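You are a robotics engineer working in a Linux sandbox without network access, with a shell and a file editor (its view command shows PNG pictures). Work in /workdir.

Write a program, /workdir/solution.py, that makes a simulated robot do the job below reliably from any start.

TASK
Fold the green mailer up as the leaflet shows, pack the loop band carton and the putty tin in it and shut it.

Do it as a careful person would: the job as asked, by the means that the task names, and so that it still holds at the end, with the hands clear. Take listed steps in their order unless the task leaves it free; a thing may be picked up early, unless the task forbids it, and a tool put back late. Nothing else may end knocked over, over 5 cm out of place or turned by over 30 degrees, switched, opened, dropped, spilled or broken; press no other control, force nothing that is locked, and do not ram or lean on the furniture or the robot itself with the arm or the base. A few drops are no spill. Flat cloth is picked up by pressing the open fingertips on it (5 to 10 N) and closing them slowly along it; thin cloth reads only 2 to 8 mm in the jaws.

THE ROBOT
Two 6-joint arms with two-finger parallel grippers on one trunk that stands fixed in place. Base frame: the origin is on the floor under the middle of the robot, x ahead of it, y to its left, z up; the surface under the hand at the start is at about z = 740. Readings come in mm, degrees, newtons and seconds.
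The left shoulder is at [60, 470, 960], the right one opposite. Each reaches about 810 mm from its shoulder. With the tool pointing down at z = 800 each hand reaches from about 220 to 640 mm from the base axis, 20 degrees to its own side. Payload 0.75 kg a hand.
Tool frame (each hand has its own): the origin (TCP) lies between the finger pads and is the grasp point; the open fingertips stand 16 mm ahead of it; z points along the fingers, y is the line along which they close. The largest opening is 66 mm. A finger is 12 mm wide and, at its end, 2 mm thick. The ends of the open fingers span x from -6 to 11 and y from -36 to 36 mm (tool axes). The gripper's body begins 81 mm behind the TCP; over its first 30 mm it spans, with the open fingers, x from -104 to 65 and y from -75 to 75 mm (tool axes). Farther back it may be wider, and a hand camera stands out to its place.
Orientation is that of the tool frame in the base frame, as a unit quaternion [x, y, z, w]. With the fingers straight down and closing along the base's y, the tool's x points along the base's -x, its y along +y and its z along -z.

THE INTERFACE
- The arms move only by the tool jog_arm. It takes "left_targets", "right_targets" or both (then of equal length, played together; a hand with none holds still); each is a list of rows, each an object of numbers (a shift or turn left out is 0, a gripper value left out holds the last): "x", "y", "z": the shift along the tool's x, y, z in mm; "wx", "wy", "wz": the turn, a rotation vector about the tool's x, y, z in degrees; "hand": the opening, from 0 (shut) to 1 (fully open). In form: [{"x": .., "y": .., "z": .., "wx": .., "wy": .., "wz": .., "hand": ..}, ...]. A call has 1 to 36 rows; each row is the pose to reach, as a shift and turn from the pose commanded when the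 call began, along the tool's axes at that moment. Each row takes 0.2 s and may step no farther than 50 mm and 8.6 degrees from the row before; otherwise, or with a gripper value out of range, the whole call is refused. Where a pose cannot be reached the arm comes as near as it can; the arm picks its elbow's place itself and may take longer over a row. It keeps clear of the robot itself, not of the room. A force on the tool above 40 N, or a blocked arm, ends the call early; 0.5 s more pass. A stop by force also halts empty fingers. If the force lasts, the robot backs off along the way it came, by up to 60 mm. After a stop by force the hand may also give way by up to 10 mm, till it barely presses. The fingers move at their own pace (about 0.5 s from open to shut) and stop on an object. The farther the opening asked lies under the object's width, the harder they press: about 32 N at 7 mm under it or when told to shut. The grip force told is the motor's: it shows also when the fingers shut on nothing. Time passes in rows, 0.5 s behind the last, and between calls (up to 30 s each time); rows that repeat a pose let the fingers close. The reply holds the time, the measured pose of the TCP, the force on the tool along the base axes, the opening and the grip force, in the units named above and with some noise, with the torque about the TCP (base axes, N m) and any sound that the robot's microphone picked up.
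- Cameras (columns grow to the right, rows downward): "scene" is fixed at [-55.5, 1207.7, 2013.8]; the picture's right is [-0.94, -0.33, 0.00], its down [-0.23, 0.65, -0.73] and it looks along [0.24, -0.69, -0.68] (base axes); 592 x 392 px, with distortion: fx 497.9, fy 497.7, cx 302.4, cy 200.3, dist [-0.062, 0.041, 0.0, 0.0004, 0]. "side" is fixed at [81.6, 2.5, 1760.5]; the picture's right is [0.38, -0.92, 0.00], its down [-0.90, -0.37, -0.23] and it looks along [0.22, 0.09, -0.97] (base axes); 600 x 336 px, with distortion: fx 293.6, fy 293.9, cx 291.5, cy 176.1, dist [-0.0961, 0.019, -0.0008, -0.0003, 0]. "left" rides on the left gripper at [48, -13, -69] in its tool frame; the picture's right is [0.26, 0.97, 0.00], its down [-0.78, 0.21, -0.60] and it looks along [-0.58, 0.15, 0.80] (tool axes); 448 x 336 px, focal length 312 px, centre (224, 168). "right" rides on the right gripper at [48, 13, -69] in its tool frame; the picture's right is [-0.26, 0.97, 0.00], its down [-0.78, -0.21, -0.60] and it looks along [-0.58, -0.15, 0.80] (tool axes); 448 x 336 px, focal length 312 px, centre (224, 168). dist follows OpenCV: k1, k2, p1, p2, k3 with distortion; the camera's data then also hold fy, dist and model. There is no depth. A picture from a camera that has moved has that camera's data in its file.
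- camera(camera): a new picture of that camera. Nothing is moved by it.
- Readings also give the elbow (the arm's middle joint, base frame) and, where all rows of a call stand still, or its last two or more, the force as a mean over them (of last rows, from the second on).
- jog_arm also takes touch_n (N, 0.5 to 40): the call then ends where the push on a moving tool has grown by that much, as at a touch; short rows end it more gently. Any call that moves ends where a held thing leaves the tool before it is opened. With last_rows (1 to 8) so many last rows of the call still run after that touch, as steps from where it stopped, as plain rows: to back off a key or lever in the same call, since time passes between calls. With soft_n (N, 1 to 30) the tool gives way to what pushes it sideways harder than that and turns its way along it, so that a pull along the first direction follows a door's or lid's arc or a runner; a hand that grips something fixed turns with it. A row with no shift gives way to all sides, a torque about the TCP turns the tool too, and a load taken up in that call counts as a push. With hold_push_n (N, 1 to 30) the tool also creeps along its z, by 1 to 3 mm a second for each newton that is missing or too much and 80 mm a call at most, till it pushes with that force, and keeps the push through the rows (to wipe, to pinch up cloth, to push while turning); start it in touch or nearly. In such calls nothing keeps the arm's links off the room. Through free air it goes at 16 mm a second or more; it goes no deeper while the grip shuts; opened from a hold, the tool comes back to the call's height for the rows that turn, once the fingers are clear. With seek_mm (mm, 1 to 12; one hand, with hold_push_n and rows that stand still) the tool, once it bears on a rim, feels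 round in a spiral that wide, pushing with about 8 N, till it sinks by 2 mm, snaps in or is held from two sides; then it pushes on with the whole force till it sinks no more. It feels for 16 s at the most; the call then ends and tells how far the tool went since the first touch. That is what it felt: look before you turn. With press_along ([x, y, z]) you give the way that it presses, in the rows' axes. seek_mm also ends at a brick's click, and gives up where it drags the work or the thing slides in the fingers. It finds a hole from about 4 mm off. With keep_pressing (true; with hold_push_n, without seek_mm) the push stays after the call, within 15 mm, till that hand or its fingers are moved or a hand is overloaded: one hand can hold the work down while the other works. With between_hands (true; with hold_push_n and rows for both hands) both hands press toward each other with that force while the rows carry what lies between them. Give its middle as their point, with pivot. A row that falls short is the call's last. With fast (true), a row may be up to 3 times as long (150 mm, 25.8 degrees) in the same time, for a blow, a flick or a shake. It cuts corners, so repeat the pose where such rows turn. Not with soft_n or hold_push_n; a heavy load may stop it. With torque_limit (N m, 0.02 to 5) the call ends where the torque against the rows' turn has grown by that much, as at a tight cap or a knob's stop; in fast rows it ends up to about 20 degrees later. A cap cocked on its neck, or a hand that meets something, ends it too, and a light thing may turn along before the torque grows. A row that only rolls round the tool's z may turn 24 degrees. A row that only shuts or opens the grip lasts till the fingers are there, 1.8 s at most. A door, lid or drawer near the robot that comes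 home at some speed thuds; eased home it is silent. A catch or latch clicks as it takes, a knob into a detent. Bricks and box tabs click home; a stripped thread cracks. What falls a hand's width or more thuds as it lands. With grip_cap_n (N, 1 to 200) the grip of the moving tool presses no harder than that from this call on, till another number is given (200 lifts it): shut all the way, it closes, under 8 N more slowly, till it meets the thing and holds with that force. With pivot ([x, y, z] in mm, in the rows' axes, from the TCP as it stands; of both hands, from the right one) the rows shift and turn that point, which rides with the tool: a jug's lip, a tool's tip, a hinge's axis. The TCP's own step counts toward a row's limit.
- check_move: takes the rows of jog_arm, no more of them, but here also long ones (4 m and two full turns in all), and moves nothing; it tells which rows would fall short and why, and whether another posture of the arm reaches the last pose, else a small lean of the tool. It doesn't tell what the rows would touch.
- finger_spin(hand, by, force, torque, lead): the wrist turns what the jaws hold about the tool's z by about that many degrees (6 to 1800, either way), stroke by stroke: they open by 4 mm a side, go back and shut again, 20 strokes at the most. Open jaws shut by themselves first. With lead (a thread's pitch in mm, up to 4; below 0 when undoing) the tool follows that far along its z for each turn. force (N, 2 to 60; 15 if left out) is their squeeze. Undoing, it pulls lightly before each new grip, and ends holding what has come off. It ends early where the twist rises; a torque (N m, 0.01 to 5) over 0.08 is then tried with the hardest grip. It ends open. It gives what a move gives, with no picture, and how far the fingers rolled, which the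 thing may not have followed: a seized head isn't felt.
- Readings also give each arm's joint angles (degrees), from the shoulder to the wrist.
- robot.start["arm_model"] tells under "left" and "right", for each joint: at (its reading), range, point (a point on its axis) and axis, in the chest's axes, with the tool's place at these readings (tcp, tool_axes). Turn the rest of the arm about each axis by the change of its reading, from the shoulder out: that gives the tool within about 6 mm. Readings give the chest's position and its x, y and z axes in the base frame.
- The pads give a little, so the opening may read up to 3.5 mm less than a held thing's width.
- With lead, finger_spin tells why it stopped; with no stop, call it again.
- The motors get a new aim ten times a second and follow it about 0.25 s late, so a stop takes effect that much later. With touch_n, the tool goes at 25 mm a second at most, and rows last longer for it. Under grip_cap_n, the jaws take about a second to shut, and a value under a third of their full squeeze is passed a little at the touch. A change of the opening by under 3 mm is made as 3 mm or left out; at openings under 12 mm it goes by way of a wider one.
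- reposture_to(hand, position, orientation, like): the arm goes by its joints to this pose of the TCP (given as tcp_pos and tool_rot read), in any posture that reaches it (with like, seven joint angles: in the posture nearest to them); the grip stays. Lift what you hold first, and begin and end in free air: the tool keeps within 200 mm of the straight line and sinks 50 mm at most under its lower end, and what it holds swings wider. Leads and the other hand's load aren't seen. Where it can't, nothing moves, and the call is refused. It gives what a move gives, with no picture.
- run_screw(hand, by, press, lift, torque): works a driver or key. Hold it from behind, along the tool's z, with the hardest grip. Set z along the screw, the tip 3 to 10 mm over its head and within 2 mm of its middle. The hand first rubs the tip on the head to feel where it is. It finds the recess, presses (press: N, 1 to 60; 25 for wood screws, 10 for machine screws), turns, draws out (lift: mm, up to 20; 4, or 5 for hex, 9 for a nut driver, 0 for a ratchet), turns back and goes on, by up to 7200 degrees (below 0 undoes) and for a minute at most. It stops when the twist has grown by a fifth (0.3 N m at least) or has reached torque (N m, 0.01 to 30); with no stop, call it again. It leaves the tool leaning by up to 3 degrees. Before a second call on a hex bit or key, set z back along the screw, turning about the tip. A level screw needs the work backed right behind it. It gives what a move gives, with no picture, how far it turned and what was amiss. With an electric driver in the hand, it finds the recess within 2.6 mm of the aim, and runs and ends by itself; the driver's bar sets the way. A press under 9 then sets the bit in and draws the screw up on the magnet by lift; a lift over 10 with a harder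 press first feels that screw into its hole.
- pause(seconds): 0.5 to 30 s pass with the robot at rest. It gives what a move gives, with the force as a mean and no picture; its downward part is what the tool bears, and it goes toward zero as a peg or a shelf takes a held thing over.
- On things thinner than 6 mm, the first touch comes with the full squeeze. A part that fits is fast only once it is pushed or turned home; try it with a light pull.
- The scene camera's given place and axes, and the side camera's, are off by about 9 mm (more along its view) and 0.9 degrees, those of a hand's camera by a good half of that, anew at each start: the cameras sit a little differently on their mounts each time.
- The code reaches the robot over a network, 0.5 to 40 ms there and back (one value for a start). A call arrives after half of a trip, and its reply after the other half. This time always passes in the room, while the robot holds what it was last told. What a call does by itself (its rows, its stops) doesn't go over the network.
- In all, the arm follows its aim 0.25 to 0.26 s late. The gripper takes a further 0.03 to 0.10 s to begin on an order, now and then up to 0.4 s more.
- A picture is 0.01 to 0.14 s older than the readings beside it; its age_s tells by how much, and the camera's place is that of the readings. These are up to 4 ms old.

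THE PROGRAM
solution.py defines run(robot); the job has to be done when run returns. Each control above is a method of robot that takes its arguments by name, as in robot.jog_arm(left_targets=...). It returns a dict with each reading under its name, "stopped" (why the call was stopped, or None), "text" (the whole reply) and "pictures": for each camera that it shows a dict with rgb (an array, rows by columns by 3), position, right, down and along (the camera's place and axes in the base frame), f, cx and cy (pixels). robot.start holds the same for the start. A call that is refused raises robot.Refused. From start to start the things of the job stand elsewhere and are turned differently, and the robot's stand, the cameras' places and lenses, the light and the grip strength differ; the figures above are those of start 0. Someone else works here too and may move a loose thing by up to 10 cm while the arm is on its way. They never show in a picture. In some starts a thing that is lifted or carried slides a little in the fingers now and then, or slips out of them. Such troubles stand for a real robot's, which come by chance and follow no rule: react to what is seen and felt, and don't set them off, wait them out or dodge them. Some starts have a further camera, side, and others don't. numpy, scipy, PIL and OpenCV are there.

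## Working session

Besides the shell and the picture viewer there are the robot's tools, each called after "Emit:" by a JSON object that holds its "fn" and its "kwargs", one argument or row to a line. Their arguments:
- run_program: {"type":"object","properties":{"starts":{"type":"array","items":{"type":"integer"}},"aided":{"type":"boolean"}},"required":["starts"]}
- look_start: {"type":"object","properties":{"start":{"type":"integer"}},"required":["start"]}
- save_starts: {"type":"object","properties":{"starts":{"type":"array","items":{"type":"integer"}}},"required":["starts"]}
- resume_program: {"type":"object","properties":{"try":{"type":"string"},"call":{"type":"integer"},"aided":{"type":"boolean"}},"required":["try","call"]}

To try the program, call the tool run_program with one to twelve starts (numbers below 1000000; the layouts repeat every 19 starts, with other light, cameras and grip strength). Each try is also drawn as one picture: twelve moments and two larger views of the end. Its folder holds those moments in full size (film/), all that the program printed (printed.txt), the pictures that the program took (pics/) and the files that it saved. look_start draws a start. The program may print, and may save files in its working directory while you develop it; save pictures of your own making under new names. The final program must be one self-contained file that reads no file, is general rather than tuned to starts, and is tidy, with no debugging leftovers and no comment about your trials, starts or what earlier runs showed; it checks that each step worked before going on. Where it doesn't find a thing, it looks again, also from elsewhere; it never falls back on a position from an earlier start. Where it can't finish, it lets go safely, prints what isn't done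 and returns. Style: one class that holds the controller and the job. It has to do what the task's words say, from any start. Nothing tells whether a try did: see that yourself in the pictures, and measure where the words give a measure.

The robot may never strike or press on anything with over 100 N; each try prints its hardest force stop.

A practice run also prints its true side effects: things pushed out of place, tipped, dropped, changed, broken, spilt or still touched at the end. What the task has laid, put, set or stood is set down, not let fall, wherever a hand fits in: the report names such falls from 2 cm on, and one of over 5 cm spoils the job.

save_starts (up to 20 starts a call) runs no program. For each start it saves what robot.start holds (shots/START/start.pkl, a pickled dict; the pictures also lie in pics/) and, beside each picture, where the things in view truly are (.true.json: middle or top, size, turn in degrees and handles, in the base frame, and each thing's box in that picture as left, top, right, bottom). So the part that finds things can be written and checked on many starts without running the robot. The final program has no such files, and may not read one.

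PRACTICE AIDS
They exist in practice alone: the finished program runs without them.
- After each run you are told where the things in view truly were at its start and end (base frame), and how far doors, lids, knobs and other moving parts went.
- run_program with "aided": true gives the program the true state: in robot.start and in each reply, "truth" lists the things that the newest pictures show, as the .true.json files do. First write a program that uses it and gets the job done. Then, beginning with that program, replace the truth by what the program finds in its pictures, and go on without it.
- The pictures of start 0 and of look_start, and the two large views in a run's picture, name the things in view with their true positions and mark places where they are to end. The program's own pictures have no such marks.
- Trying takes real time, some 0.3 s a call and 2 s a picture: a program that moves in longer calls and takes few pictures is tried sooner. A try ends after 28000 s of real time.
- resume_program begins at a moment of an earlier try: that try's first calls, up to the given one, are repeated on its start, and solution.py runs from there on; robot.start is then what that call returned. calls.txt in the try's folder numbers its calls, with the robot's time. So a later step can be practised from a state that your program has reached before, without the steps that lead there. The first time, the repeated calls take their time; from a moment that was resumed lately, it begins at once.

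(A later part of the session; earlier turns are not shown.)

```bash
cd /workdir; wc -l src/*.py; cat src/a_head.py; cat src/d_fold.py
```

```text
  407 src/a_head.py
  229 src/b_arm.py
  191 src/c_calib.py
  136 src/c_see.py
  383 src/d_fold.py
   97 src/e_shut.py
  232 src/f_pack.py
  164 src/g_job.py
 1839 total
"""Folds the green mailer, packs the carton and the tin in it and shuts it.

Lengths are in mm, forces in N. Mailer frame: origin under the middle of the floor, u toward the
lid, v to the left, w up. The pose of a hand is the point between its fingertips and its tool axes.
"""
import re
from collections import namedtuple

import cv2
import numpy as np
from scipy import ndimage
from scipy.optimize import least_squares
from scipy.spatial.transform import Rotation

HANDS = ('left', 'right')
SIDE = {'left': 1, 'right': -1}
OTHER = {'left': 'right', 'right': 'left'}
TABLE, TABLE_FRICTION = 740.0, 0.35
X, Y, Z = np.eye(3)

# The arms: lengths, the joint ranges that are used, and how far the soft joints (degrees) yield to a torque (N m).
UPPER_ARM, FOREARM, HAND_LENGTH = np.array([60.0, 0.0, 300.0]), 300.0, 199.7
JOINT_MIN = np.radians([-173, -102, 17, -173, 4, -173])
JOINT_MAX = np.radians([173, 68, 176, 173, 124, 173])
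JOINT_SAG = np.array([0.0, 0.14, 0.21, 0.4, 0.35, 0.5])
JOINT_GIVE = np.array([0.72, 0.18, 0.21, 0.8, 0.45, 0.8])
JOINT_BIAS = np.array([-0.06, 0.05, 0.0, 0.04, 0.17, 0.0])
JOINT_DRAG = np.array([0.12, 0.25, 0.33, 0.13, 0.19, 0.13])

# The fingers in the tool frame: the point between their tips, and the outline of one that is open.
TIP = np.array([3.9, 0.0, 16.0])
OPENING = 66.0
FINGER_LINES = np.array([[(-9.67, 35.24, -10), (-1.05, 33, 16)], [(-1.05, 33, 16), (8.91, 33, 16)],
                         [(8.91, 34.67, 16), (14.49, 45.26, -10)]])

# The hand as blocks in its tool frame (rail, camera, housing, motor), and points all over it.
HAND_PARTS = np.array([[(-22, -75, -111), (22, 75, -81)], [(25, -32, -105), (68, 32, -60)],
                       [(-104, -32, -155), (-45, 32, -95)], [(-38, -38, -235), (38, 38, -111)]], float)
HAND_HULL = np.array([(x, y, z) for part in HAND_PARTS for x in part[:, 0] for y in part[:, 1] for z in part[:, 2]])
HAND_SKIN = np.vstack([np.stack(np.meshgrid(*np.linspace(*part, 5).T), -1).reshape(-1, 3) for part in HAND_PARTS])
FINGER_SKIN = np.array([(x, side, 16 - s) for s in range(0, 66, 5) for x in (-1 - 0.33 * s, 9 + 0.22 * s)
                        for side in (-1, 1)])

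# The edge of the stand that the arms are on, and how far outward and upward a free path may bulge.
STAND_FRONT, STAND_TOP = 175.0, 835.0
DETOURS = [(0, 0), (30, 0), (0, 30), (60, 0), (50, 50), (0, 80), (110, 20), (100, 100)]

# Where the mailer lies (x, y, heading) while it is flat, while its front wall is raised, and from then on.
FLAT_STATION, FRONT_STATION, STATION = np.array([(295.0, 20.0, 11.0), (415.0, 0.0, 0.0), (400.0, 0.0, 0.0)])

# Views of the flat blank: u, v of the spot looked at, distance, tilt, heading and roll of the hand.
SURVEY_VIEWS = [(70, 20, 380, 0, 0, 0), (40, 110, 300, -10, 0, 60), (0, 170, 240, 0, 0, 95), (30, 140, 240, 25, 50, -10),
                (120, 60, 300, 20, 0, 10), (60, 40, 260, 15, 0, -60), (60, 140, 220, 20, -50, 40),
                (90, 120, 190, -10, 0, -20)]

# The left half of the flat blank's outline.
CARD = 3.0
HALF_OUTLINE = [
    (-113, 0), (-116.2, 8.5), (-124.1, 11.2), (-124.1, 95), (-122.1, 95), (-120, 127.1), (-106.2, 152),
    (-67.5, 152), (-65, 149), (-65, 95), (-61.7, 98.3), (-62.6, 161.3), (-58.5, 161.3), (-55.4, 228.5),
    (-45, 228.5), (-43, 229.7), (-22, 229.7), (-20, 228.5), (20, 228.5), (22, 229.7), (43, 229.7),
    (45, 228.5), (55.4, 228.5), (58.5, 161.3), (62.6, 161.3), (61.7, 98.3), (65, 95), (65, 149),
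    (67.5, 152), (106.2, 152), (120, 127.1), (122.1, 95), (124.1, 95), (124.1, 87.2), (127.5, 87.2),
    (129.5, 98.4), (138.5, 112.3), (153.3, 125.7), (177.4, 140.7), (218.6, 140.7), (237.5, 87.2),
    (244.5, 87.4), (244.5, 82.2), (281.4, 82.2), (290, 79.4), (297.1, 73.2), (301, 63.4), (301, 0)]
OUTLINE = np.array(HALF_OUTLINE + [(u, -v) for u, v in HALF_OUTLINE[-2:0:-1]], float)

# The panels: the one that each hangs on, its crease (a point and the way outward) and its outline when flat.
Panel = namedtuple('Panel', 'parent crease outward outline')
PANELS = {
    'floor': Panel(None, (0, 0), (1, 0), [(-61.5, -98.3), (61.5, -98.3), (61.5, 98.3), (-61.5, 98.3)]),
    'front': Panel('floor', (-61.5, 0), (-1, 0), [
        (-61.5, 95), (-124.1, 95), (-124.1, 11.2), (-116.2, 8.5), (-113, 0), (-116.2, -8.5), (-124.1, -11.2),
        (-124.1, -95), (-61.5, -95)]),
    'back': Panel('floor', (61.5, 0), (1, 0), [(61.5, -95), (124.5, -95), (124.5, 95), (61.5, 95)]),
    'lid': Panel('back', (124.5, 0), (1, 0), [(124.5, -87.2), (244.2, -87.2), (244.2, 87.2), (124.5, 87.2)]),
    'flap': Panel('lid', (244.2, 0), (1, 0), [
        (244.2, -82.2), (281.4, -82.2), (290, -79.4), (297.1, -73.2), (301, -63.4), (301, 63.4), (297.1, 73.2),
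        (290, 79.4), (281.4, 82.2), (244.2, 82.2)])}
for _hand in HANDS:
    for _name, _parent, _v, _outline in (
            ('front ear', 'front', 95, [(-65, 95), (-65, 149), (-67.5, 152), (-106.2, 152), (-120, 127.1), (-122.1, 95)]),
            ('back ear', 'back', 95, [(122.1, 95), (120, 127.1), (106.2, 152), (67.5, 152), (65, 149), (65, 95)]),
            ('wall', 'floor', 98.3, [(61.7, 98.3), (62.6, 161.3), (-62.6, 161.3), (-61.7, 98.3)]),
            ('rim', _hand + ' wall', 161.3, [(58.5, 161.3), (58.2, 168.2), (-58.2, 168.2), (-58.5, 161.3)]),
            ('lining', _hand + ' rim', 168.2, [(58.2, 168.2), (55.4, 228.5), (-55.4, 228.5), (-58.2, 168.2)]),
            ('wing', 'lid', 87.2, [(237.5, 87.2), (218.6, 140.7), (177.4, 140.7), (153.3, 125.7), (138.5, 112.3),
                                   (129.5, 98.4), (127.5, 87.2)])):
        PANELS[f'{_hand} {_name}'] = Panel(_parent, (0, SIDE[_hand] * _v), (0, SIDE[_hand]),
                                           [(u, SIDE[_hand] * v) for u, v in _outline[::SIDE[_hand]]])

BOUNDS = np.array([[(*np.min(p.outline, 0), 0), (*np.max(p.outline, 0), CARD)] for p in PANELS.values()])
CORNERS = np.array([(*corner, CARD / 2) for panel in PANELS.values() for corner in panel.outline])
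CORNER_PANELS = np.array([k for k, panel in enumerate(PANELS.values()) for _ in panel.outline])

# The blank in cells of a quarter of a millimetre: 2 on its green face, 1 on its cut edge.
SHEET_CORNER = np.array([-130.0, -235.0])
SHEET = cv2.fillPoly(np.zeros((1880, 1750), np.uint8), [np.int32(np.round(4 * (OUTLINE - SHEET_CORNER)))], 1)
SHEET += cv2.erode(SHEET, np.ones((5, 5), np.uint8))

# Rolling a side in: angle of the wall and of the two creases on its top, slope and tilt of the hand, force.
LIFT_PATH = [(15, 18, 45, 0, 1), (30, 28, 48, 0, 1), (50, 38, 62, 0, 1.5), (68, 50, 78, 15, 2), (82, 65, 86, 28, 2),
             (89, 80, 90, 30, 2.5)]
TUCK_PATH = [(89, 80, 90, 30, 2.5, 15), (90, 105, 90, 30, 3, 11), (90, 130, 96, 28, 3, 2), (90, 150, 102, 28, 2, 2),
             (90, 162, 105, 28, 1, 2)]

# Tucking the flap in: angle of the flap and of the lid, force.
SHUT_PATH = [(80, 40, 2), (100, 45, 4), (120, 50, 4.5), (120, 58, 3.5), (114, 66, 2.5), (110, 72, 2.5)]

# How a side may stand (wall, rim, lining): rolled in, or sprung back.
SIDE_STATES = [(90, 88, 92)] + [(wall, roll / 2, roll / 2) for wall in range(0, 73, 6) for roll in range(0, 151, 15)]

# How the lid may stand after the flap was pushed at the front wall: with the flap inside it, or outside.
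LID_STATES = ([{'lid': lid, 'flap': 90 + 0.65 * (90 - lid)} for lid in range(62, 92, 4)]
              + [{'lid': lid, 'flap': flap} for lid in range(30, 85, 6) for flap in (45, 55, 65)])

# The things to pack: width, corners, the turns that leave it alike, how far off its middle it is gripped,
# its place in the mailer, and places beside the work where it can wait.
Item = namedtuple('Item', 'name width corners alike offset berth spots')
ITEM_HEIGHT, STRIPE = 19.0, 17.0
CARTON = Item('loop band carton', 50.0,
              np.array([(u, v, w) for u in (-50, 50) for v in (-25, 25) for w in (0, ITEM_HEIGHT)]),
              180, 15.0, (2, 36), ((290, 362), (290, 420), (260, 345)))
TIN = Item('putty tin', 56.0,
           np.array([(28 * np.cos(a), 28 * np.sin(a), w) for a in np.radians(range(0, 360, 15)) for w in (0, ITEM_HEIGHT)]),
           30, 0.0, (-10, 36), ((588, 258), (285, 325), (588, 310)))
PRINT_SPOTS = np.array([(side * u, v, ITEM_HEIGHT) for side in (1, -1) for u in (7, 21, 35, 46, 48.5, 51.5, 54)
                        for v in (-29, -26.5, -23.5, -21, -14, -3, 4, 6.5, 9.5, 12, 21, 23.5, 26.5, 29)])
SEARCH_SPOTS = [(330, 330), (500, 300), (300, 450), (480, 450), (300, 170), (520, 130), (640, 300)]
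COMPASS = np.array([(np.cos(a), np.sin(a)) for a in np.radians(np.arange(0, 360, 7.5))])

Pose = namedtuple('Pose', 'p R gap push', defaults=(None, (0.0, 0.0, 0.0)))


class Failed(Exception):
    """A step that cannot be finished."""


def unit(v):
    v = np.asarray(v, float)
    return v / np.linalg.norm(v)


def sin(degrees):
    return np.sin(np.radians(degrees))


def cos(degrees):
    return np.cos(np.radians(degrees))


def turn(rotvec):
    """The matrix of a rotation vector given in degrees."""
    return cv2.Rodrigues(np.radians(np.asarray(rotvec, float)))[0]


def rotvec(R):
    return Rotation.from_matrix(R).as_rotvec(degrees=True)


def tool_axes(fingers, back):
    """Tool axes from the way the fingers point and, roughly, the side that the camera is on."""
    z = unit(fingers)
    x = unit(back - z * (z @ back))
    return np.column_stack([x, np.cross(z, x), z])


def raised(pose, height):
    return pose._replace(p=pose.p + height * Z)


def folded(name, angles):
    """The turn and the shift that take a panel from the flat blank to its place at these crease angles."""
    panel = PANELS[name]
    if panel.parent is None:
        return np.eye(3), np.zeros(3)
    R, shift = folded(panel.parent, angles)
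    fold = turn(angles.get(name, 0.0) * np.array([panel.outward[1], -panel.outward[0], 0]))
    crease = np.array([*panel.crease, CARD / 2])
    return R @ fold, shift + R @ (crease - fold @ crease)


def between(name, low, high):
    """The guesses for a crease that may stand anywhere in a range."""
    return [{name: angle} for angle in np.arange(low, high + 1, 4.0)]


def about_y(a):
    c, s = np.cos(a), np.sin(a)
    return np.array([[c, 0, s], [0, 1, 0], [-s, 0, c]])


def about_z(a):
    c, s = np.cos(a), np.sin(a)
    return np.array([[c, -s, 0], [s, c, 0], [0, 0, 1]])


def shoulder(hand):
    return np.array([60.0, 470.0 * SIDE[hand], 960.0])


def forward(hand, q):
    """TCP, tool axes, joint axes and a point on each axis, for the joint angles q (radians)."""
    side, base = SIDE[hand], shoulder(hand)
    waist = about_z(-side * q[0])
    upper = waist @ about_y(q[1])
    fore = upper @ about_y(q[2])
    rolled = fore @ about_z(-side * q[3])
    R = rolled @ about_y(q[4]) @ about_z(-side * q[5])
    elbow = base + upper @ UPPER_ARM
    wrist = elbow + fore[:, 2] * FOREARM
    axes = np.array([-side * Z, waist[:, 1], waist[:, 1], -side * fore[:, 2], rolled[:, 1], -side * R[:, 2]])
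    return wrist + R[:, 2] * HAND_LENGTH, R, axes, np.array([base, base, elbow, wrist, wrist, wrist])


def inverse(hand, p, R):
    """The joint angles for a pose of the TCP, with elbow up and wrist down; None if out of reach."""
    side, wrist = SIDE[hand], p - R[:, 2] * HAND_LENGTH - shoulder(hand)
    upper, kink = np.linalg.norm(UPPER_ARM), np.arctan2(UPPER_ARM[0], UPPER_ARM[2])
    stretch = (wrist @ wrist - upper ** 2 - FOREARM ** 2) / (2 * upper * FOREARM)
    if abs(stretch) > 1:
        return None
    bend, heading = np.arccos(stretch), np.arctan2(wrist[1], wrist[0])
    lift = (np.arctan2(np.hypot(*wrist[:2]), wrist[2])
            - np.arctan2(FOREARM * np.sin(bend), upper + FOREARM * np.cos(bend)))
    M = (about_z(heading) @ about_y(lift + bend)).T @ R
    return np.array([-side * heading, lift - kink, bend + kink, -side * np.arctan2(M[1, 2], M[0, 2]),
                     np.arccos(np.clip(M[2, 2], -1, 1)), -side * np.arctan2(M[2, 1], -M[2, 0])])


def past_stand(eye, points):
    """Which points on the table can be seen from eye, over the edge of the robot's stand."""
    share = min(1.0, (STAND_TOP - TABLE) / (eye[2] - TABLE))
    return np.minimum(points[:, 0], points[:, 0] + share * (eye[0] - points[:, 0])) > STAND_FRONT + 10


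def project(picture, place, axes, points):
    """The pixels of points, for a camera at place with the axes right, down and along as columns."""
    d = (points - place) @ axes
    x, y = np.moveaxis(d[..., :2] / np.maximum(d[..., 2:], 1.0), -1, 0)
    if 'dist' in picture:
        k1, k2, p1, p2, k3 = picture['dist']
        r = np.minimum(x * x + y * y, 3)
        gain = 1 + k1 * r + k2 * r * r + k3 * r ** 3
        x, y = x * gain + 2 * p1 * x * y + p2 * (r + 2 * x * x), y * gain + p1 * (r + 2 * y * y) + 2 * p2 * x * y
    return np.stack([picture['f'] * x + picture['cx'], picture.get('fy', picture['f']) * y + picture['cy']], -1)


def rays_of(picture, axes, pixels):
    """The unit directions in which a camera sees these pixels."""
    lens = np.array([[picture['f'], 0, picture['cx']], [0, picture.get('fy', picture['f']), picture['cy']], [0, 0, 1]])
    flat = cv2.undistortPoints(np.reshape(pixels, (-1, 1, 2)).astype(float), lens, np.array(picture.get('dist', [0.0] * 5)))
    rays = np.column_stack([flat[:, 0], np.ones(len(flat))]) @ axes.T
    return rays / np.linalg.norm(rays, axis=1)[:, None]


def camera_pose(picture):
    U, _, V = np.linalg.svd(np.array([picture['right'], picture['down'], picture['along']], float).T)
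    return np.array(picture['position'], float), U @ V


def sample(image, pixels, outside=0.0):
    return ndimage.map_coordinates(image, [pixels[..., 1], pixels[..., 0]], order=1, cval=outside)


def chroma(rgb):
    return rgb.astype(np.float32) @ np.float32([-0.5, 1, -0.5])


def greenness(rgb):
    f = cv2.GaussianBlur(rgb.astype(np.float32), (0, 0), 0.7)
    return (f[..., 1] - np.maximum(f[..., 0], f[..., 2] - 2)) / (f.mean(-1) + 12)


def tint(rgb, item):
    """How much each pixel has of the carton's yellow or the tin's red; above 1 it has that colour."""
    r, g, b = cv2.GaussianBlur(rgb.astype(np.float32), (0, 0), 0.7).transpose(2, 0, 1)
    if item is TIN:
        excess = (r - np.maximum(g, b) - np.maximum(g - b, 0)) / 0.16
    else:
        excess = (np.minimum(r, g) - b - 0.7 * np.abs(r - g)) / 0.26
    return excess / ((r + g + b) / 3 + 12) * (excess > 0.45 * ndimage.maximum_filter(excess, 5))


def patches(mask):
    """The pixels of each patch of a mask."""
    mask = ndimage.binary_opening(mask, np.ones((2, 2)))
    labels, count = ndimage.label(ndimage.binary_dilation(mask, iterations=3))
    found = (np.argwhere(mask & (labels == k + 1))[:, ::-1] for k in range(count))
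    return [patch for patch in found if len(patch) > 80]


def grid_search(score, start, spans):
    """The parameters, within spans of start, that score highest; score takes rows of them and a slack in pixels."""
< truncated lines 305-531 >
... not be lifted')
        self.note('pried', self.tsum())

    def under(self, name, edge, angles, face, depth):
        """Where a fingertip is when a panel's edge bears on the finger, depth away from the tip.

        face is how steep that side of the finger is; a steeper panel bears on the tip itself.
        """
        R, shift = folded(name, angles)
        outward = np.array([*PANELS[name].outward, 0.0])
        along = R @ outward
        if along @ outward > cos(face) and along[2] >= -0.5:
            along = cos(face) * outward + sin(face) * Z
        return R @ np.array([*edge, 0.0]) + shift - depth * along

    def withdraw(self, **lengths):
        """Draws the hands back along their fingers."""
        self.move(**{hand: self.aim[hand]._replace(p=self.aim[hand].p - length * self.aim[hand].R[:, 2], push=(0, 0, 0))
                     for hand, length in lengths.items()})

    def pinches(self, hand):
        return 0.5 < self.reading[hand + '_gripper_width'] < 8

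    def pinch(self, **poses):
        """Shuts the fingers on the card."""
        self.move(**poses, rest=4)
        if not all(self.pinches(hand) for hand in poses):
            raise Failed('the fingers did not get hold of the card')

    def retreat(self):
        """Sets down what is carried, lets go of the card, draws the hands out and parks them."""
        for hand in HANDS:
            self.anchor(hand)
        if self.load:
            self.put_back()
        for hand in HANDS:
            here = self.aim[hand]
            if self.box is not None and here.p[2] < TABLE + 260 and abs(here.p[1]) < 300:
                self.move(**{hand: here._replace(gap=20.0 if self.pinches(hand) else None)}, rest=3)
                self.withdraw(**{hand: 90})
        self.park()

    # ---------------------------------------------------------------- the steps of the leaflet

    def shift_mailer(self, goal):
        """Slides the mailer with two fingers on its floor; the one that has farther to go presses harder."""
        u, v, slope, heading = (52, 88, 68, -22) if self.angles['back'] < 30 else (-25, 82, 52, 8)
        poses = {hand: self.finger(hand, (u, v * SIDE[hand], CARD), slope, heading) for hand in HANDS}
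        ways = {hand: [*goal[:2], TABLE] + turn(goal[2] * Z) @ self.local(pose.p) - pose.p for hand, pose in poses.items()}
        longest = max(map(np.linalg.norm, ways.values()))
        forces = {hand: 5 + (7 * np.linalg.norm(way) + 5 * max(-way[0], 0)) / longest for hand, way in ways.items()}
        self.swing(**{hand: raised(pose, 80) for hand, pose in poses.items()})
        self.press(**{hand: pose._replace(push=-forces[hand] * Z) for hand, pose in poses.items()})
        self.slide(goal)
        self.let_up(HANDS, 60)

    def raise_back(self):
        """Takes the lid by a wing and with it bends the back wall far over, so that it stays upright."""
        def grip(back, force=0.0):
            lid = np.interp(back, (0, 90, 160), (0, -3, -10))
            wing = np.interp(back, (0, 20, 50, 91, 125, 147), (42, 35, 20, -3, -16, -30))
            fingers = -(sin(20) * X + cos(20) * Y)
            flat = Pose(self.at(*np.array([212, 140.7, CARD / 2]) + 16 * fingers),
                        tool_axes(self.way(*fingers), self.way(1, 0, 0)), 0.0,
                        self.way(-force * sin(back), 0, force * cos(back)))
            return self.carried(flat, 'left wing', {}, {'left wing': wing, 'back': back, 'lid': lid})

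        def presser(back, force=0.0, off=0.0):
            tip = self.local(self.on('back', (114, -60, -1 - off), {'back': back}))
            return self.finger('right', tip, 65, -30, push=-force * Z)

        start = max(self.angles['back'], 0)
        if start < 5 and self.angles['left wing'] < 12:
            self.hold('right', self.finger('right', (190, -40, CARD), 58, 20), 13,
                      left=self.finger('left', (198, 145, 70), 80, 0, OPENING))
            self.pry_up('left', ['left wing'], (198, 140.7), 45)
            self.let_up(['right'], 70)
        taken = grip(start)
        if start < 5:
            upward = taken.R[:, 1] * np.sign(taken.R[2, 1])
            entry = [Pose(self.at(212 + 0.36 * (v - 140), v, w) + 17 * upward, taken.R, 34.0)
                     for v, w in ((160, 45), (150, 12), (143, 3.5), (132, 4.5))]
        else:
            middle = (taken.p + self.on('left wing', (206, 126, 0), self.angles)) / 2
            entry = [Pose(middle - off * taken.R[:, 2], taken.R, OPENING) for off in (70, 30, 0)]
        self.hold('right', self.finger('right', (-30, -147, CARD), 51, 10), 8, left=entry[0])
        self.move(left=entry[1], speed=80)
        self.move(left=entry[2:] + [taken._replace(gap=34.0)], speed=25)
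        self.pinch(left=taken)
        self.move(left=[grip(back, 1) for back in np.linspace(start, 65, 7)[1:]], speed=60, spin=25)
        self.slide(FRONT_STATION)
        self.move(left=[grip(back, 2) for back in (80, 95, 110, 125, 145)], speed=60, spin=25)
        if not self.pinches('left'):
            raise Failed('the lid slipped from the fingers')
        self.let_up(['right'], 40)
        self.withdraw(right=60)
        self.move(right=[presser(140, off=90), presser(140, off=15)])
        self.move(right=[presser(140), presser(140, 4)], speed=30)
        self.move(left=[grip(back, 1) for back in (150, 156, 162)],
                  right=[presser(back, 12) for back in (148, 154, 160)], speed=20, rest=2)
        self.note('crushed', self.tsum())
        self.wait(15)
        self.move(left=[grip(back, 1) for back in (156, 148, 140)],
                  right=[presser(156, 4), presser(148), presser(140, off=15)], speed=30)
        self.move(right=presser(140, off=60))
        self.withdraw(right=110)
        self.swing(right=self.park_pose('right'))
        self.move(left=[grip(back) for back in (120, 100, 91)], speed=60, spin=25)
        self.note('back', self.tsum())
        self.move(left=self.aim['left']._replace(gap=40.0), rest=3)
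        self.withdraw(left=60)
        self.angles.update({'back': 90.0, 'left wing': -4.0, 'left back ear': -30.0, 'right back ear': -30.0})

    def raise_front(self):
        """Gets a finger under the front wall and bends it far over, so that it stays upright."""
        def pusher(angle, force=0.0, off=0.0):
            tip = self.under('front', (-124.1, -50), {'front': angle}, 68, 11) - off * X
            slant = np.interp(angle, (40, 90, 155), (80, 105, 165))
            slope, heading = (np.interp(angle, (75, 150), ends) for ends in ((70, 56), (90, 75)))
            return self.finger('left', np.append(tip[:2], max(tip[2], 2.0)), slope, heading, 36,
                               force * np.array([sin(slant), 0, cos(slant)]), 180)

        def sweep(stops, **how):
            self.move(left=[pusher(*stop) for stop in stops], **how,
                      right=[held._replace(push=held.push - pusher(*stop).push * [1, 1, 0]) for stop in stops])

        start, holder = max(15, self.angles['front'] - 5), self.finger('right', (16, -86, CARD), 47)
        if self.angles['front'] < 10:
            self.hold('right', self.finger('right', (-8, -86, CARD), 48), 15,
                      left=self.finger('left', (-128, -58, 70), 80, 90, OPENING, roll=180))
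            self.pry_up('left', ['front'], (-124.1, -58), 45, 180)
            self.let_up(['right'])
            self.press(right=holder._replace(push=-14 * Z))
        else:
            self.hold('right', holder, 14, left=raised(pusher(start, off=9), 70))
        held = self.aim['right']
        self.move(left=pusher(start, off=9), speed=80)
        angles = np.linspace(start, 156, 11)
        forces = np.interp(angles, (15, 45, 90, 135, 156), (2, 4, 4.5, 7, 11))
        sweep([(start, 0), *zip(angles, forces)], speed=30, rest=2)
        self.note('crushed', self.tsum())
        self.wait(15)
        sweep([(145, 4), (135, 2), (120, 0), (105, 0), (90, 0)], speed=40)
        self.let_up(['right'], 15)
        self.withdraw(left=60, right=60)
        self.angles.update({'front': 88.0, 'left front ear': -12.0, 'right front ear': -12.0})

    def right_back(self, hand):
        """Pushes the lid from behind till the back wall is upright again."""
        def pusher(back, off=0.0, out=0.0):
            tip = self.on('flap', (262, (60 + out) * SIDE[hand], -5 - off), {**self.angles, 'back': back})
            return self.finger(hand, self.local(tip), 25, -15)

        now = self.angles['back']
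        self.swing(**{hand: pusher(now, 30, 110)})
        self.move(**{hand: [pusher(now, 30), pusher(now), pusher(87.5)]}, speed=60, rest=2)
        self.note('righted', self.tsum())
        self.move(**{hand: [pusher(now, 30), pusher(now, 30, 130)]}, speed=100)
        self.angles['back'] = 87.0

    def fold_ear(self, hand, end, angle):
        """Sweeps an ear of the standing front or back wall in, this far, and lets it spring back."""
        name, side = f'{hand} {end} ear', SIDE[hand]
        outward = 1 if end == 'back' else -1

        def pusher(bend, off=0.0, force=0.0):
            angles = {**self.angles, name: bend}
            R = folded(name, angles)[0]
            heading = np.interp(bend, (-40, 0, 60), (-26, -20, 20)) if end == 'back' else 20
            pose = self.finger(hand, (0, 0, 0), 42, heading, push=force * R[:, 2])
            normal = self.way(*R[:, 2])
            reach = 5 * abs(normal @ pose.R[:, 0]) + 2 * abs(normal @ pose.R[:, 1])
            return pose._replace(p=self.on(name, (76 * outward, 138 * side, -reach - off), angles))

        now = self.angles[name]
        ready = pusher(now, 16)
        wide = ready._replace(p=ready.p - 70 * ready.R[:, 2] + self.way(0, 60 * side, 0))
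        self.swing(**{hand: wide})
        self.move(**{hand: [ready._replace(p=ready.p - 50 * ready.R[:, 2]), ready]}, speed=100)
        self.move(**{hand: [pusher(bend, force=max(bend, 0) / 120) for bend in np.linspace(now, angle, 13)]}, speed=50)
        self.wait(10)
        self.note('held', self.tsum())
        self.move(**{hand: [pusher(bend) for bend in np.linspace(angle, 60, 5)]}, speed=60)
        self.withdraw(**{hand: 90})
        self.angles[name] = 0.58 * angle

    def clamp_pose(self, hand, angle, gap, back=0.0, push=(0, 0, 0)):
        pose = self.finger(hand, (-61.5, 58 * SIDE[hand], 50), 50, roll=90, push=push)
        pose = self.carried(pose, 'front', {'front': 90}, {'front': angle})
        return pose._replace(p=pose.p - back * pose.R[:, 2], gap=gap)

    def clamp(self, hand):
        """Takes the front wall by its top, stands it upright and presses the mailer down with it."""
        now = self.angles['front']
        self.swing(**{hand: self.clamp_pose(hand, now, 30, 80)})
        self.move(**{hand: self.clamp_pose(hand, now, 30)}, speed=80)
        self.pinch(**{hand: self.clamp_pose(hand, now, 0)})
        self.move(**{hand: self.clamp_pose(hand, 87, 0)}, speed=30)
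        if np.abs(self.box - STATION).max() > 6:
            self.slide(STATION, [hand])
        self.move(**{hand: self.clamp_pose(hand, 87, 0, push=(0, 0, -12))}, rest=2)
        self.angles['front'] = 87

    def unclamp(self, hand):
        here = self.pose(hand)
        self.move(**{hand: [here._replace(gap=0.0)] * 2 + [here._replace(gap=30.0)]}, rest=3)
        self.withdraw(**{hand: 80})

    def roller(self, hand, wall, roll, slope, tilt, force=0.0, astride=0.0, off=0.0):
        """The pose with the inner fingertip on the lining, when the wall and the two creases of its top stand so.

        With astride, the other finger stands outside the wall, that far from its top.
        """
        side, name = SIDE[hand], hand + ' lining'
        rim = min(0.7 * roll, 92)
        angles = {hand + ' wall': wall, hand + ' rim': rim, name: roll - rim}
        depth = np.interp(wall + roll, (0, 70, 195, 240), (8, 20, 18, 13))
        tip = self.under(name, (0, 228.5 * side), angles, slope + 22, depth)
        tip += off * np.array([0, side * sin(max(wall + roll, 90)), -cos(max(wall + roll, 90))])
        R = turn(-tilt * Y) @ turn((slope - 90) * side * X) @ tool_axes(-Z, -X)
        gap = 0.0
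        if astride:
            outside = np.array([tip[0] - (66 - tip[2]) * np.tan(np.radians(tilt)), (99.8 + astride) * side, 66])
            gap = min(OPENING, (outside - tip) @ R[:, 1] * side)
        R = turn(self.box[2] * Z) @ R
        return Pose(self.at(*tip[:2], max(tip[2], 3.0)) + side * R[:, 1] * gap / 2, R, gap,
                    self.way(*force * folded(name, angles)[0][:, 2]))

    def fold_side(self, hand):
        """Stands a side wall up and rolls its lining in, starting from wherever they stand."""
        side, creases = SIDE[hand], [hand + part for part in (' wall', ' rim', ' lining')]
        wall, roll = self.angles[creases[0]], self.angles[creases[1]] + self.angles[creases[2]]
        if wall > 80:
            roll = 90
        if wall < 10:
            self.swing(**{hand: self.finger(hand, (-10, 232 * side, 70), 80, 0, OPENING)})
            self.pry_up(hand, creases, (-10, 228.5 * side), 27)
        path = [(4, 8, 45, 0, 0)] + LIFT_PATH
        if wall >= 10:
            path = [(wall - 4, roll, *state[2:]) for state in path if state[0] <= wall][-1:] + [
                (state[0], max(state[1], roll), *state[2:]) for state in path if state[0] > wall]
            self.swing(**{hand: raised(self.roller(hand, *path[0][:4], off=25), 60)})
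        self.move(**{hand: self.roller(hand, *path[0][:4], off=15)}, speed=80)
        self.move(**{hand: [self.roller(hand, *state) for state in path]}, speed=30)
        self.tuck_side(hand)

    def tuck_side(self, hand):
        """Turns the lining down, squeezes its foot over the slots and leans the pinch, which drives the tabs in."""
        def pinch(slope):
            pose = self.roller(hand, 90, 180, slope, 28, astride=1)
            return pose._replace(p=pose.p + (3 - 0.45 * (slope - 105)) * Z, gap=0.0)

        self.move(**{hand: [self.roller(hand, *state) for state in TUCK_PATH]}, speed=30)
        self.note('rolled', self.tsum())
        self.move(**{hand: [pinch(105)._replace(gap=26.0), pinch(105)]}, rest=4, speed=20)
        self.note('pinched', self.tsum())
        for slope in (111, 117):
            self.move(**{hand: pinch(slope)}, rest=2, spin=12)
            self.note('leaned', self.clicks, self.tsum())
            if self.clicks >= 2:
                break
        self.move(**{hand: self.aim[hand]._replace(gap=40.0)}, rest=3)
        self.move(**{hand: self.aim[hand]._replace(p=self.aim[hand].p + self.way(-35, 0, 80))})
        self.angles.update({hand + part: 90.0 for part in (' wall', ' rim', ' lining', ' front ear', ' back ear')})

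    def seat_rim(self, hand):
        """Presses a rolled side home."""
        self.hold(hand, self.finger(hand, (-5, 90.5 * SIDE[hand], 68), 75, 90, roll=180), 29)
        self.note('seated', self.clicks, self.tip(hand), self.tsum())
        self.let_up([hand], 50)
```

```bash
cd /workdir; cat src/g_job.py; cat dev/e51.py; cat dev/h.py; cat dev/go.sh dev/mk2.sh
```

```text
    # ---------------------------------------------------------------- the job

    def attempt(self, step):
        """Does a step; if it goes wrong, lets go and draws the hands back."""
        try:
            step()
        except Failed as trouble:
            self.note('TROUBLE', trouble, self.tsum())
            self.retreat()

    def repeat(self, what, step, done, doubts=()):
        """Does a step and looks at what came of it, up to four times."""
        for _ in range(4):
            self.attempt(step)
            self.inspect(*doubts)
            if done():
                return
            self.note('AGAIN', what)
        raise Failed(what)

    def bring(self, goal):
        """Slides the mailer to where both hands can work on it."""
        def near():
            return (np.abs(self.box - goal) < (15, 20, 6)).all()

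        if not near():
            self.repeat('the mailer is not within reach',
                        lambda: self.shift_mailer(goal + (0, 0, np.clip(goal[2] - self.box[2], -4, 4))), near)

    def make_back(self):
        def step():
            if self.angles['back'] < 5:
                self.bring(FLAT_STATION)
            self.raise_back()

        self.inspect()
        self.repeat('the back wall does not stand', step, lambda: self.angles['back'] > 70,
                    [between('back', 0, 120), between('left wing', -40, 60),
                     *(between(hand + ' back ear', -60, 10) for hand in HANDS)])

    def make_front(self):
        def step():
            self.bring(FRONT_STATION)
            self.raise_front()

        self.repeat('the front wall does not stand', step, lambda: self.angles['front'] > 70,
                    [between('front', 0, 120), *(between(hand + ' front ear', -60, 10) for hand in HANDS)])

    def ears_in(self, hand):
        return self.angles[hand + ' wall'] > 30 or min(self.angles[f'{hand} {end} ear'] for end in ('front', 'back')) >= 75

    def rolled(self, hand):
        return self.angles[hand + ' wall'] > 80 and self.angles[hand + ' rim'] + self.angles[hand + ' lining'] > 140

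    @staticmethod
    def ear_doubts(hand):
        return [between(f'{hand} {end} ear', -50, 110) for end in ('front', 'back')]

    def make_ears(self, hand):
        for angle in (145, 152, 158):
            if self.ears_in(hand):
                return
            for end in ('front', 'back'):
                if self.angles[f'{hand} {end} ear'] < 75:
                    self.fold_ear(hand, end, angle)
            self.inspect(*self.ear_doubts(hand), hands=[hand])

    def make_side(self, hand):
        if not self.ears_in(hand):
            raise Failed(f'the {hand} ears do not stay in')
        if self.angles['back'] < 85.5:
            self.right_back(hand)
        if not self.rolled(hand):
            self.clicks = 0
        self.fold_side(hand)
        self.seat_rim(hand)

    def holding(self, hand, *steps):
        """Has the other hand do these steps while this one holds the mailer by its front wall."""
        self.clamp(hand)
        self.inspect(hands=[OTHER[hand]])
        for step in steps:
            step(OTHER[hand])
        self.unclamp(hand)

    def make_left_ears(self):
        self.repeat('the left ears do not stay in', lambda: self.holding('right', self.make_ears),
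                    lambda: self.ears_in('left'), self.ear_doubts('left'))

    def roll_side(self, hand):
        """Rolls a side in till it stands and both its tabs have clicked."""
        creases = [hand + part for part in (' wall', ' rim', ' lining')]
        guesses = [dict(zip(creases, state)) for state in SIDE_STATES]
        try:
            self.repeat(f'the {hand} side is not rolled in',
                        lambda: self.holding(OTHER[hand], self.make_ears, self.make_side),
                        lambda: self.rolled(hand) and self.clicks >= 2, [guesses])
        except Failed:
            if not self.rolled(hand):
                raise
            print(f'The {hand} side stands, but its tabs were not heard to click home.')

    def pack_both(self):
        for item in (CARTON, TIN):
            self.repeat(f'the {item.name} is not packed', lambda: self.pack(item), lambda: self.lies_inside(item))
            self.packed.append(item.name)

    def flap_inside(self):
        return self.angles['lid'] > 60 and self.local(self.on('flap', (301, 0, 0), self.angles))[0] > -74

    def shut(self):
        def step():
            if self.flap_inside():
                return self.press_lid()
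            self.fold_flap()
            self.inspect(between('lid', 10, 70), between('flap', 0, 100), hands=['left'])
            self.tuck_flap()
            self.let_up(['right'], 50)

        self.repeat('the wings are not turned in', self.fold_wings,
                    lambda: self.angles['lid'] > 15 and min(self.angles[hand + ' wing'] for hand in HANDS) > 70,
                    [between('lid', 0, 70), *(between(hand + ' wing', -10, 100) for hand in HANDS)])
        self.repeat('the lid is not shut', step, lambda: self.angles['lid'] > 83 and self.flap_inside(), [LID_STATES])

    def clear_place(self):
        for item in (CARTON, TIN):
            self.set_aside(item)

    def stages(self):
        return [('find the mailer', self.survey),
                ('make room for folding', self.clear_place),
                ('stand the back wall up', self.make_back),
                ('stand the front wall up', self.make_front),
                ('fold the left ears in', self.make_left_ears),
                ('fold the right ears in and roll the right side in', lambda: self.roll_side('right')),
                ('roll the left side in', lambda: self.roll_side('left')),
                ('pack the carton and the tin', self.pack_both),
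                ('shut the lid', self.shut),
                ('take the hands away', self.park)]

    def give_up(self):
        """Lets go and draws back; if the hands cannot get away, at least opens them."""
        try:
            self.retreat()
        except Failed:
            for hand in HANDS:
                if not self.load or self.load[0] != hand:
                    self.robot.jog_arm(**{hand + '_targets': [{'hand': 0.6}] * 3})

    def work(self):
        stages = self.stages()
        for k, (_, stage) in enumerate(stages):
            try:
                stage()
            except Failed as trouble:
                self.give_up()
                print(f'Stopped: {trouble}. Not done: {"; ".join(what for what, _ in stages[k:])}.')
                return
        print('The mailer is folded, packed and shut.')


def run(robot):
    MailerPacker(robot).work()
def tuck_side(self, hand):
    def pinch(slope,force=0.0,dz=0.0,tilt=28,dv=0.0):
        pose = self.roller(hand, 90, 180, slope, tilt, astride=1)
        return pose._replace(p=pose.p + (3 + dz - 0.45 * (slope - 105)) * Z+self.way(0,dv*SIDE[hand],0), gap=0.0, push=force*pose.R[:,2])
    def rep(*a):
        self.tsum(); s=hand[0].upper(); B=about_z(-np.radians(self.box[2]))
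        self.note('X',*a,'c',self.clicks,'WT %.1f IW %.1f g %.1f G %.0f'%(self.ta[s+'WT'],self.ta[s+'IW'],self.reading[hand+'_gripper_width'],self.reading[hand+'_finger_force']),'at',fmt(self.local(self.pose(hand).p)),'F',fmt(B@self.reading[hand+'_ft_force']))
        if self.clicks>=2: raise SystemExit
    def cap(n): self.order('jog_arm',**{hand+'_targets':[{}]},grip_cap_n=n)
    def go(*a,**k): self.move(**{hand: pinch(*a,**k)}, rest=2, spin=12); rep('  ',a,k)
    def regrip(*a,**k):
        self.move(**{hand: self.aim[hand]._replace(gap=self.reading[hand+'_gripper_width']+5,push=(0,0,0))},rest=2)
        self.move(**{hand: [pinch(*a,**k)._replace(gap=24.0), pinch(*a,**k)]}, rest=7, speed=20); rep('pinch',a,k)
    self.move(**{hand: [self.roller(hand, *state) for state in TUCK_PATH]}, speed=30)
    self.move(**{hand: [pinch(105)._replace(gap=26.0), pinch(105)]}, rest=4, speed=20); rep('first')
    script(go,regrip,cap)
    raise SystemExit
def script(go,regrip,cap):
    regrip(105,dz=-10); go(111,dz=-10); go(111,20,dz=-10)
    regrip(97,dz=-8); go(97,20,dz=-8); go(103,20,dz=-8); go(108,20,dz=-8)
    cap(12); regrip(105,dz=-8); go(105,15,dz=-8); go(111,15,dz=-8); go(117,15,dz=-8)
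    cap(200); regrip(90,dz=-8); go(90,20,dz=-8); go(98,20,dz=-8)
MailerPacker.tuck_side=tuck_side
def main(d):
    d.hide=('BW','RBE','LBE'); start(d,'072_start130','right')
    try: d.holding('right',d.make_side)
    except SystemExit: pass
TN={'front':'FW','back':'BW','lid':'L','flap':'TF'}
for _h in HANDS:
    for _a,_b in (('front ear','FE'),('back ear','BE'),('wall','OW'),('rim','WT'),('lining','IW'),('wing','LW')): TN[_h+' '+_a]=_h[0].upper()+_b
def sync(d):
    d.shot('side'); d.note('sync',d.tbox-d.box,d.tsum()); d.box=d.tbox.copy(); d.angles={k:d.ta.get(v,0.) for k,v in TN.items()}
def wait(d,s): d.reading=d.robot.pause(seconds=s); d.note('waited',d.tsum())
def _located(s,ranges,share):
    s.tsum(); off=s.__dict__.get('off',0)
    s.note('LOC',fmt(s.box),'d',fmt(s.box-s.tbox-off,1) if s.tbox is not None else '','sh',share,' '.join(f"{TN[k]}={s.angles[k]:.0f}({s.ta.get(TN[k],0):.0f})" for k in s.angles if k in ranges or abs(s.angles[k]-s.ta.get(TN[k],0))>5))
Dev.located=_located
def start(d,run,name):
    d.clicks=0; d.restore(run,name); d.loud=False
    if not isinstance(d.__dict__.get('angles'),dict) or 'front' not in d.angles: d.angles=dict.fromkeys(TN,0.)
_mr=MailerPacker.motor_rows
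def _motor_rows(s,hand,poses):
    worst=min((min(g for g in card_gap(s,p,s.angles) if g[1]!='finger') for p in poses[::2]+poses[-1:]))
    hh=min(hand_gap(p,s.aim[OTHER[hand]]) for p in poses[-1:])
    if worst[0]<2 and s.loud: s.note('  CLASH',hand,*worst)
    return _mr(s,hand,poses)


_ts=Dev.tsum
def _tsum(s):
    t=_ts(s); return ' '.join(w for w in t.split() if ':' not in w or abs(float(w.split(':')[1]))>2)
Dev.tsum=_tsum
def _tsum2(s):
    t=_ts(s); return ' '.join(w for w in t.split() if ':' not in w or w.split(':')[0] not in s.__dict__.get('hide',()) and abs(float(w.split(':')[1]))>2)
Dev.tsum=_tsum2
def _titem(s,item):
    for x in s.truth or []:
        if x['name']==item.name: return 'T '+fmt(x['centre'])+' y%d t%d'%(x['yaw'],x.get('tilt',0))
    return ''
Dev.titem=_titem
#!/bin/sh
# dev/go.sh [RUN SNAP] [STOP]
cd /workdir
if [ $# -ge 2 ]; then echo "RESUME=('$1','$2'); STOP='$3'"; else echo "RESUME=None; STOP='$1'"; fi > dev/cfg.py
sh dev/mk2.sh dev/h.py dev/job.py dev/cfg.py
#!/bin/sh
cd /workdir; cat src/*.py dev/d.py dev/clash.py "$@" > solution.py; python3 -m py_compile solution.py
```

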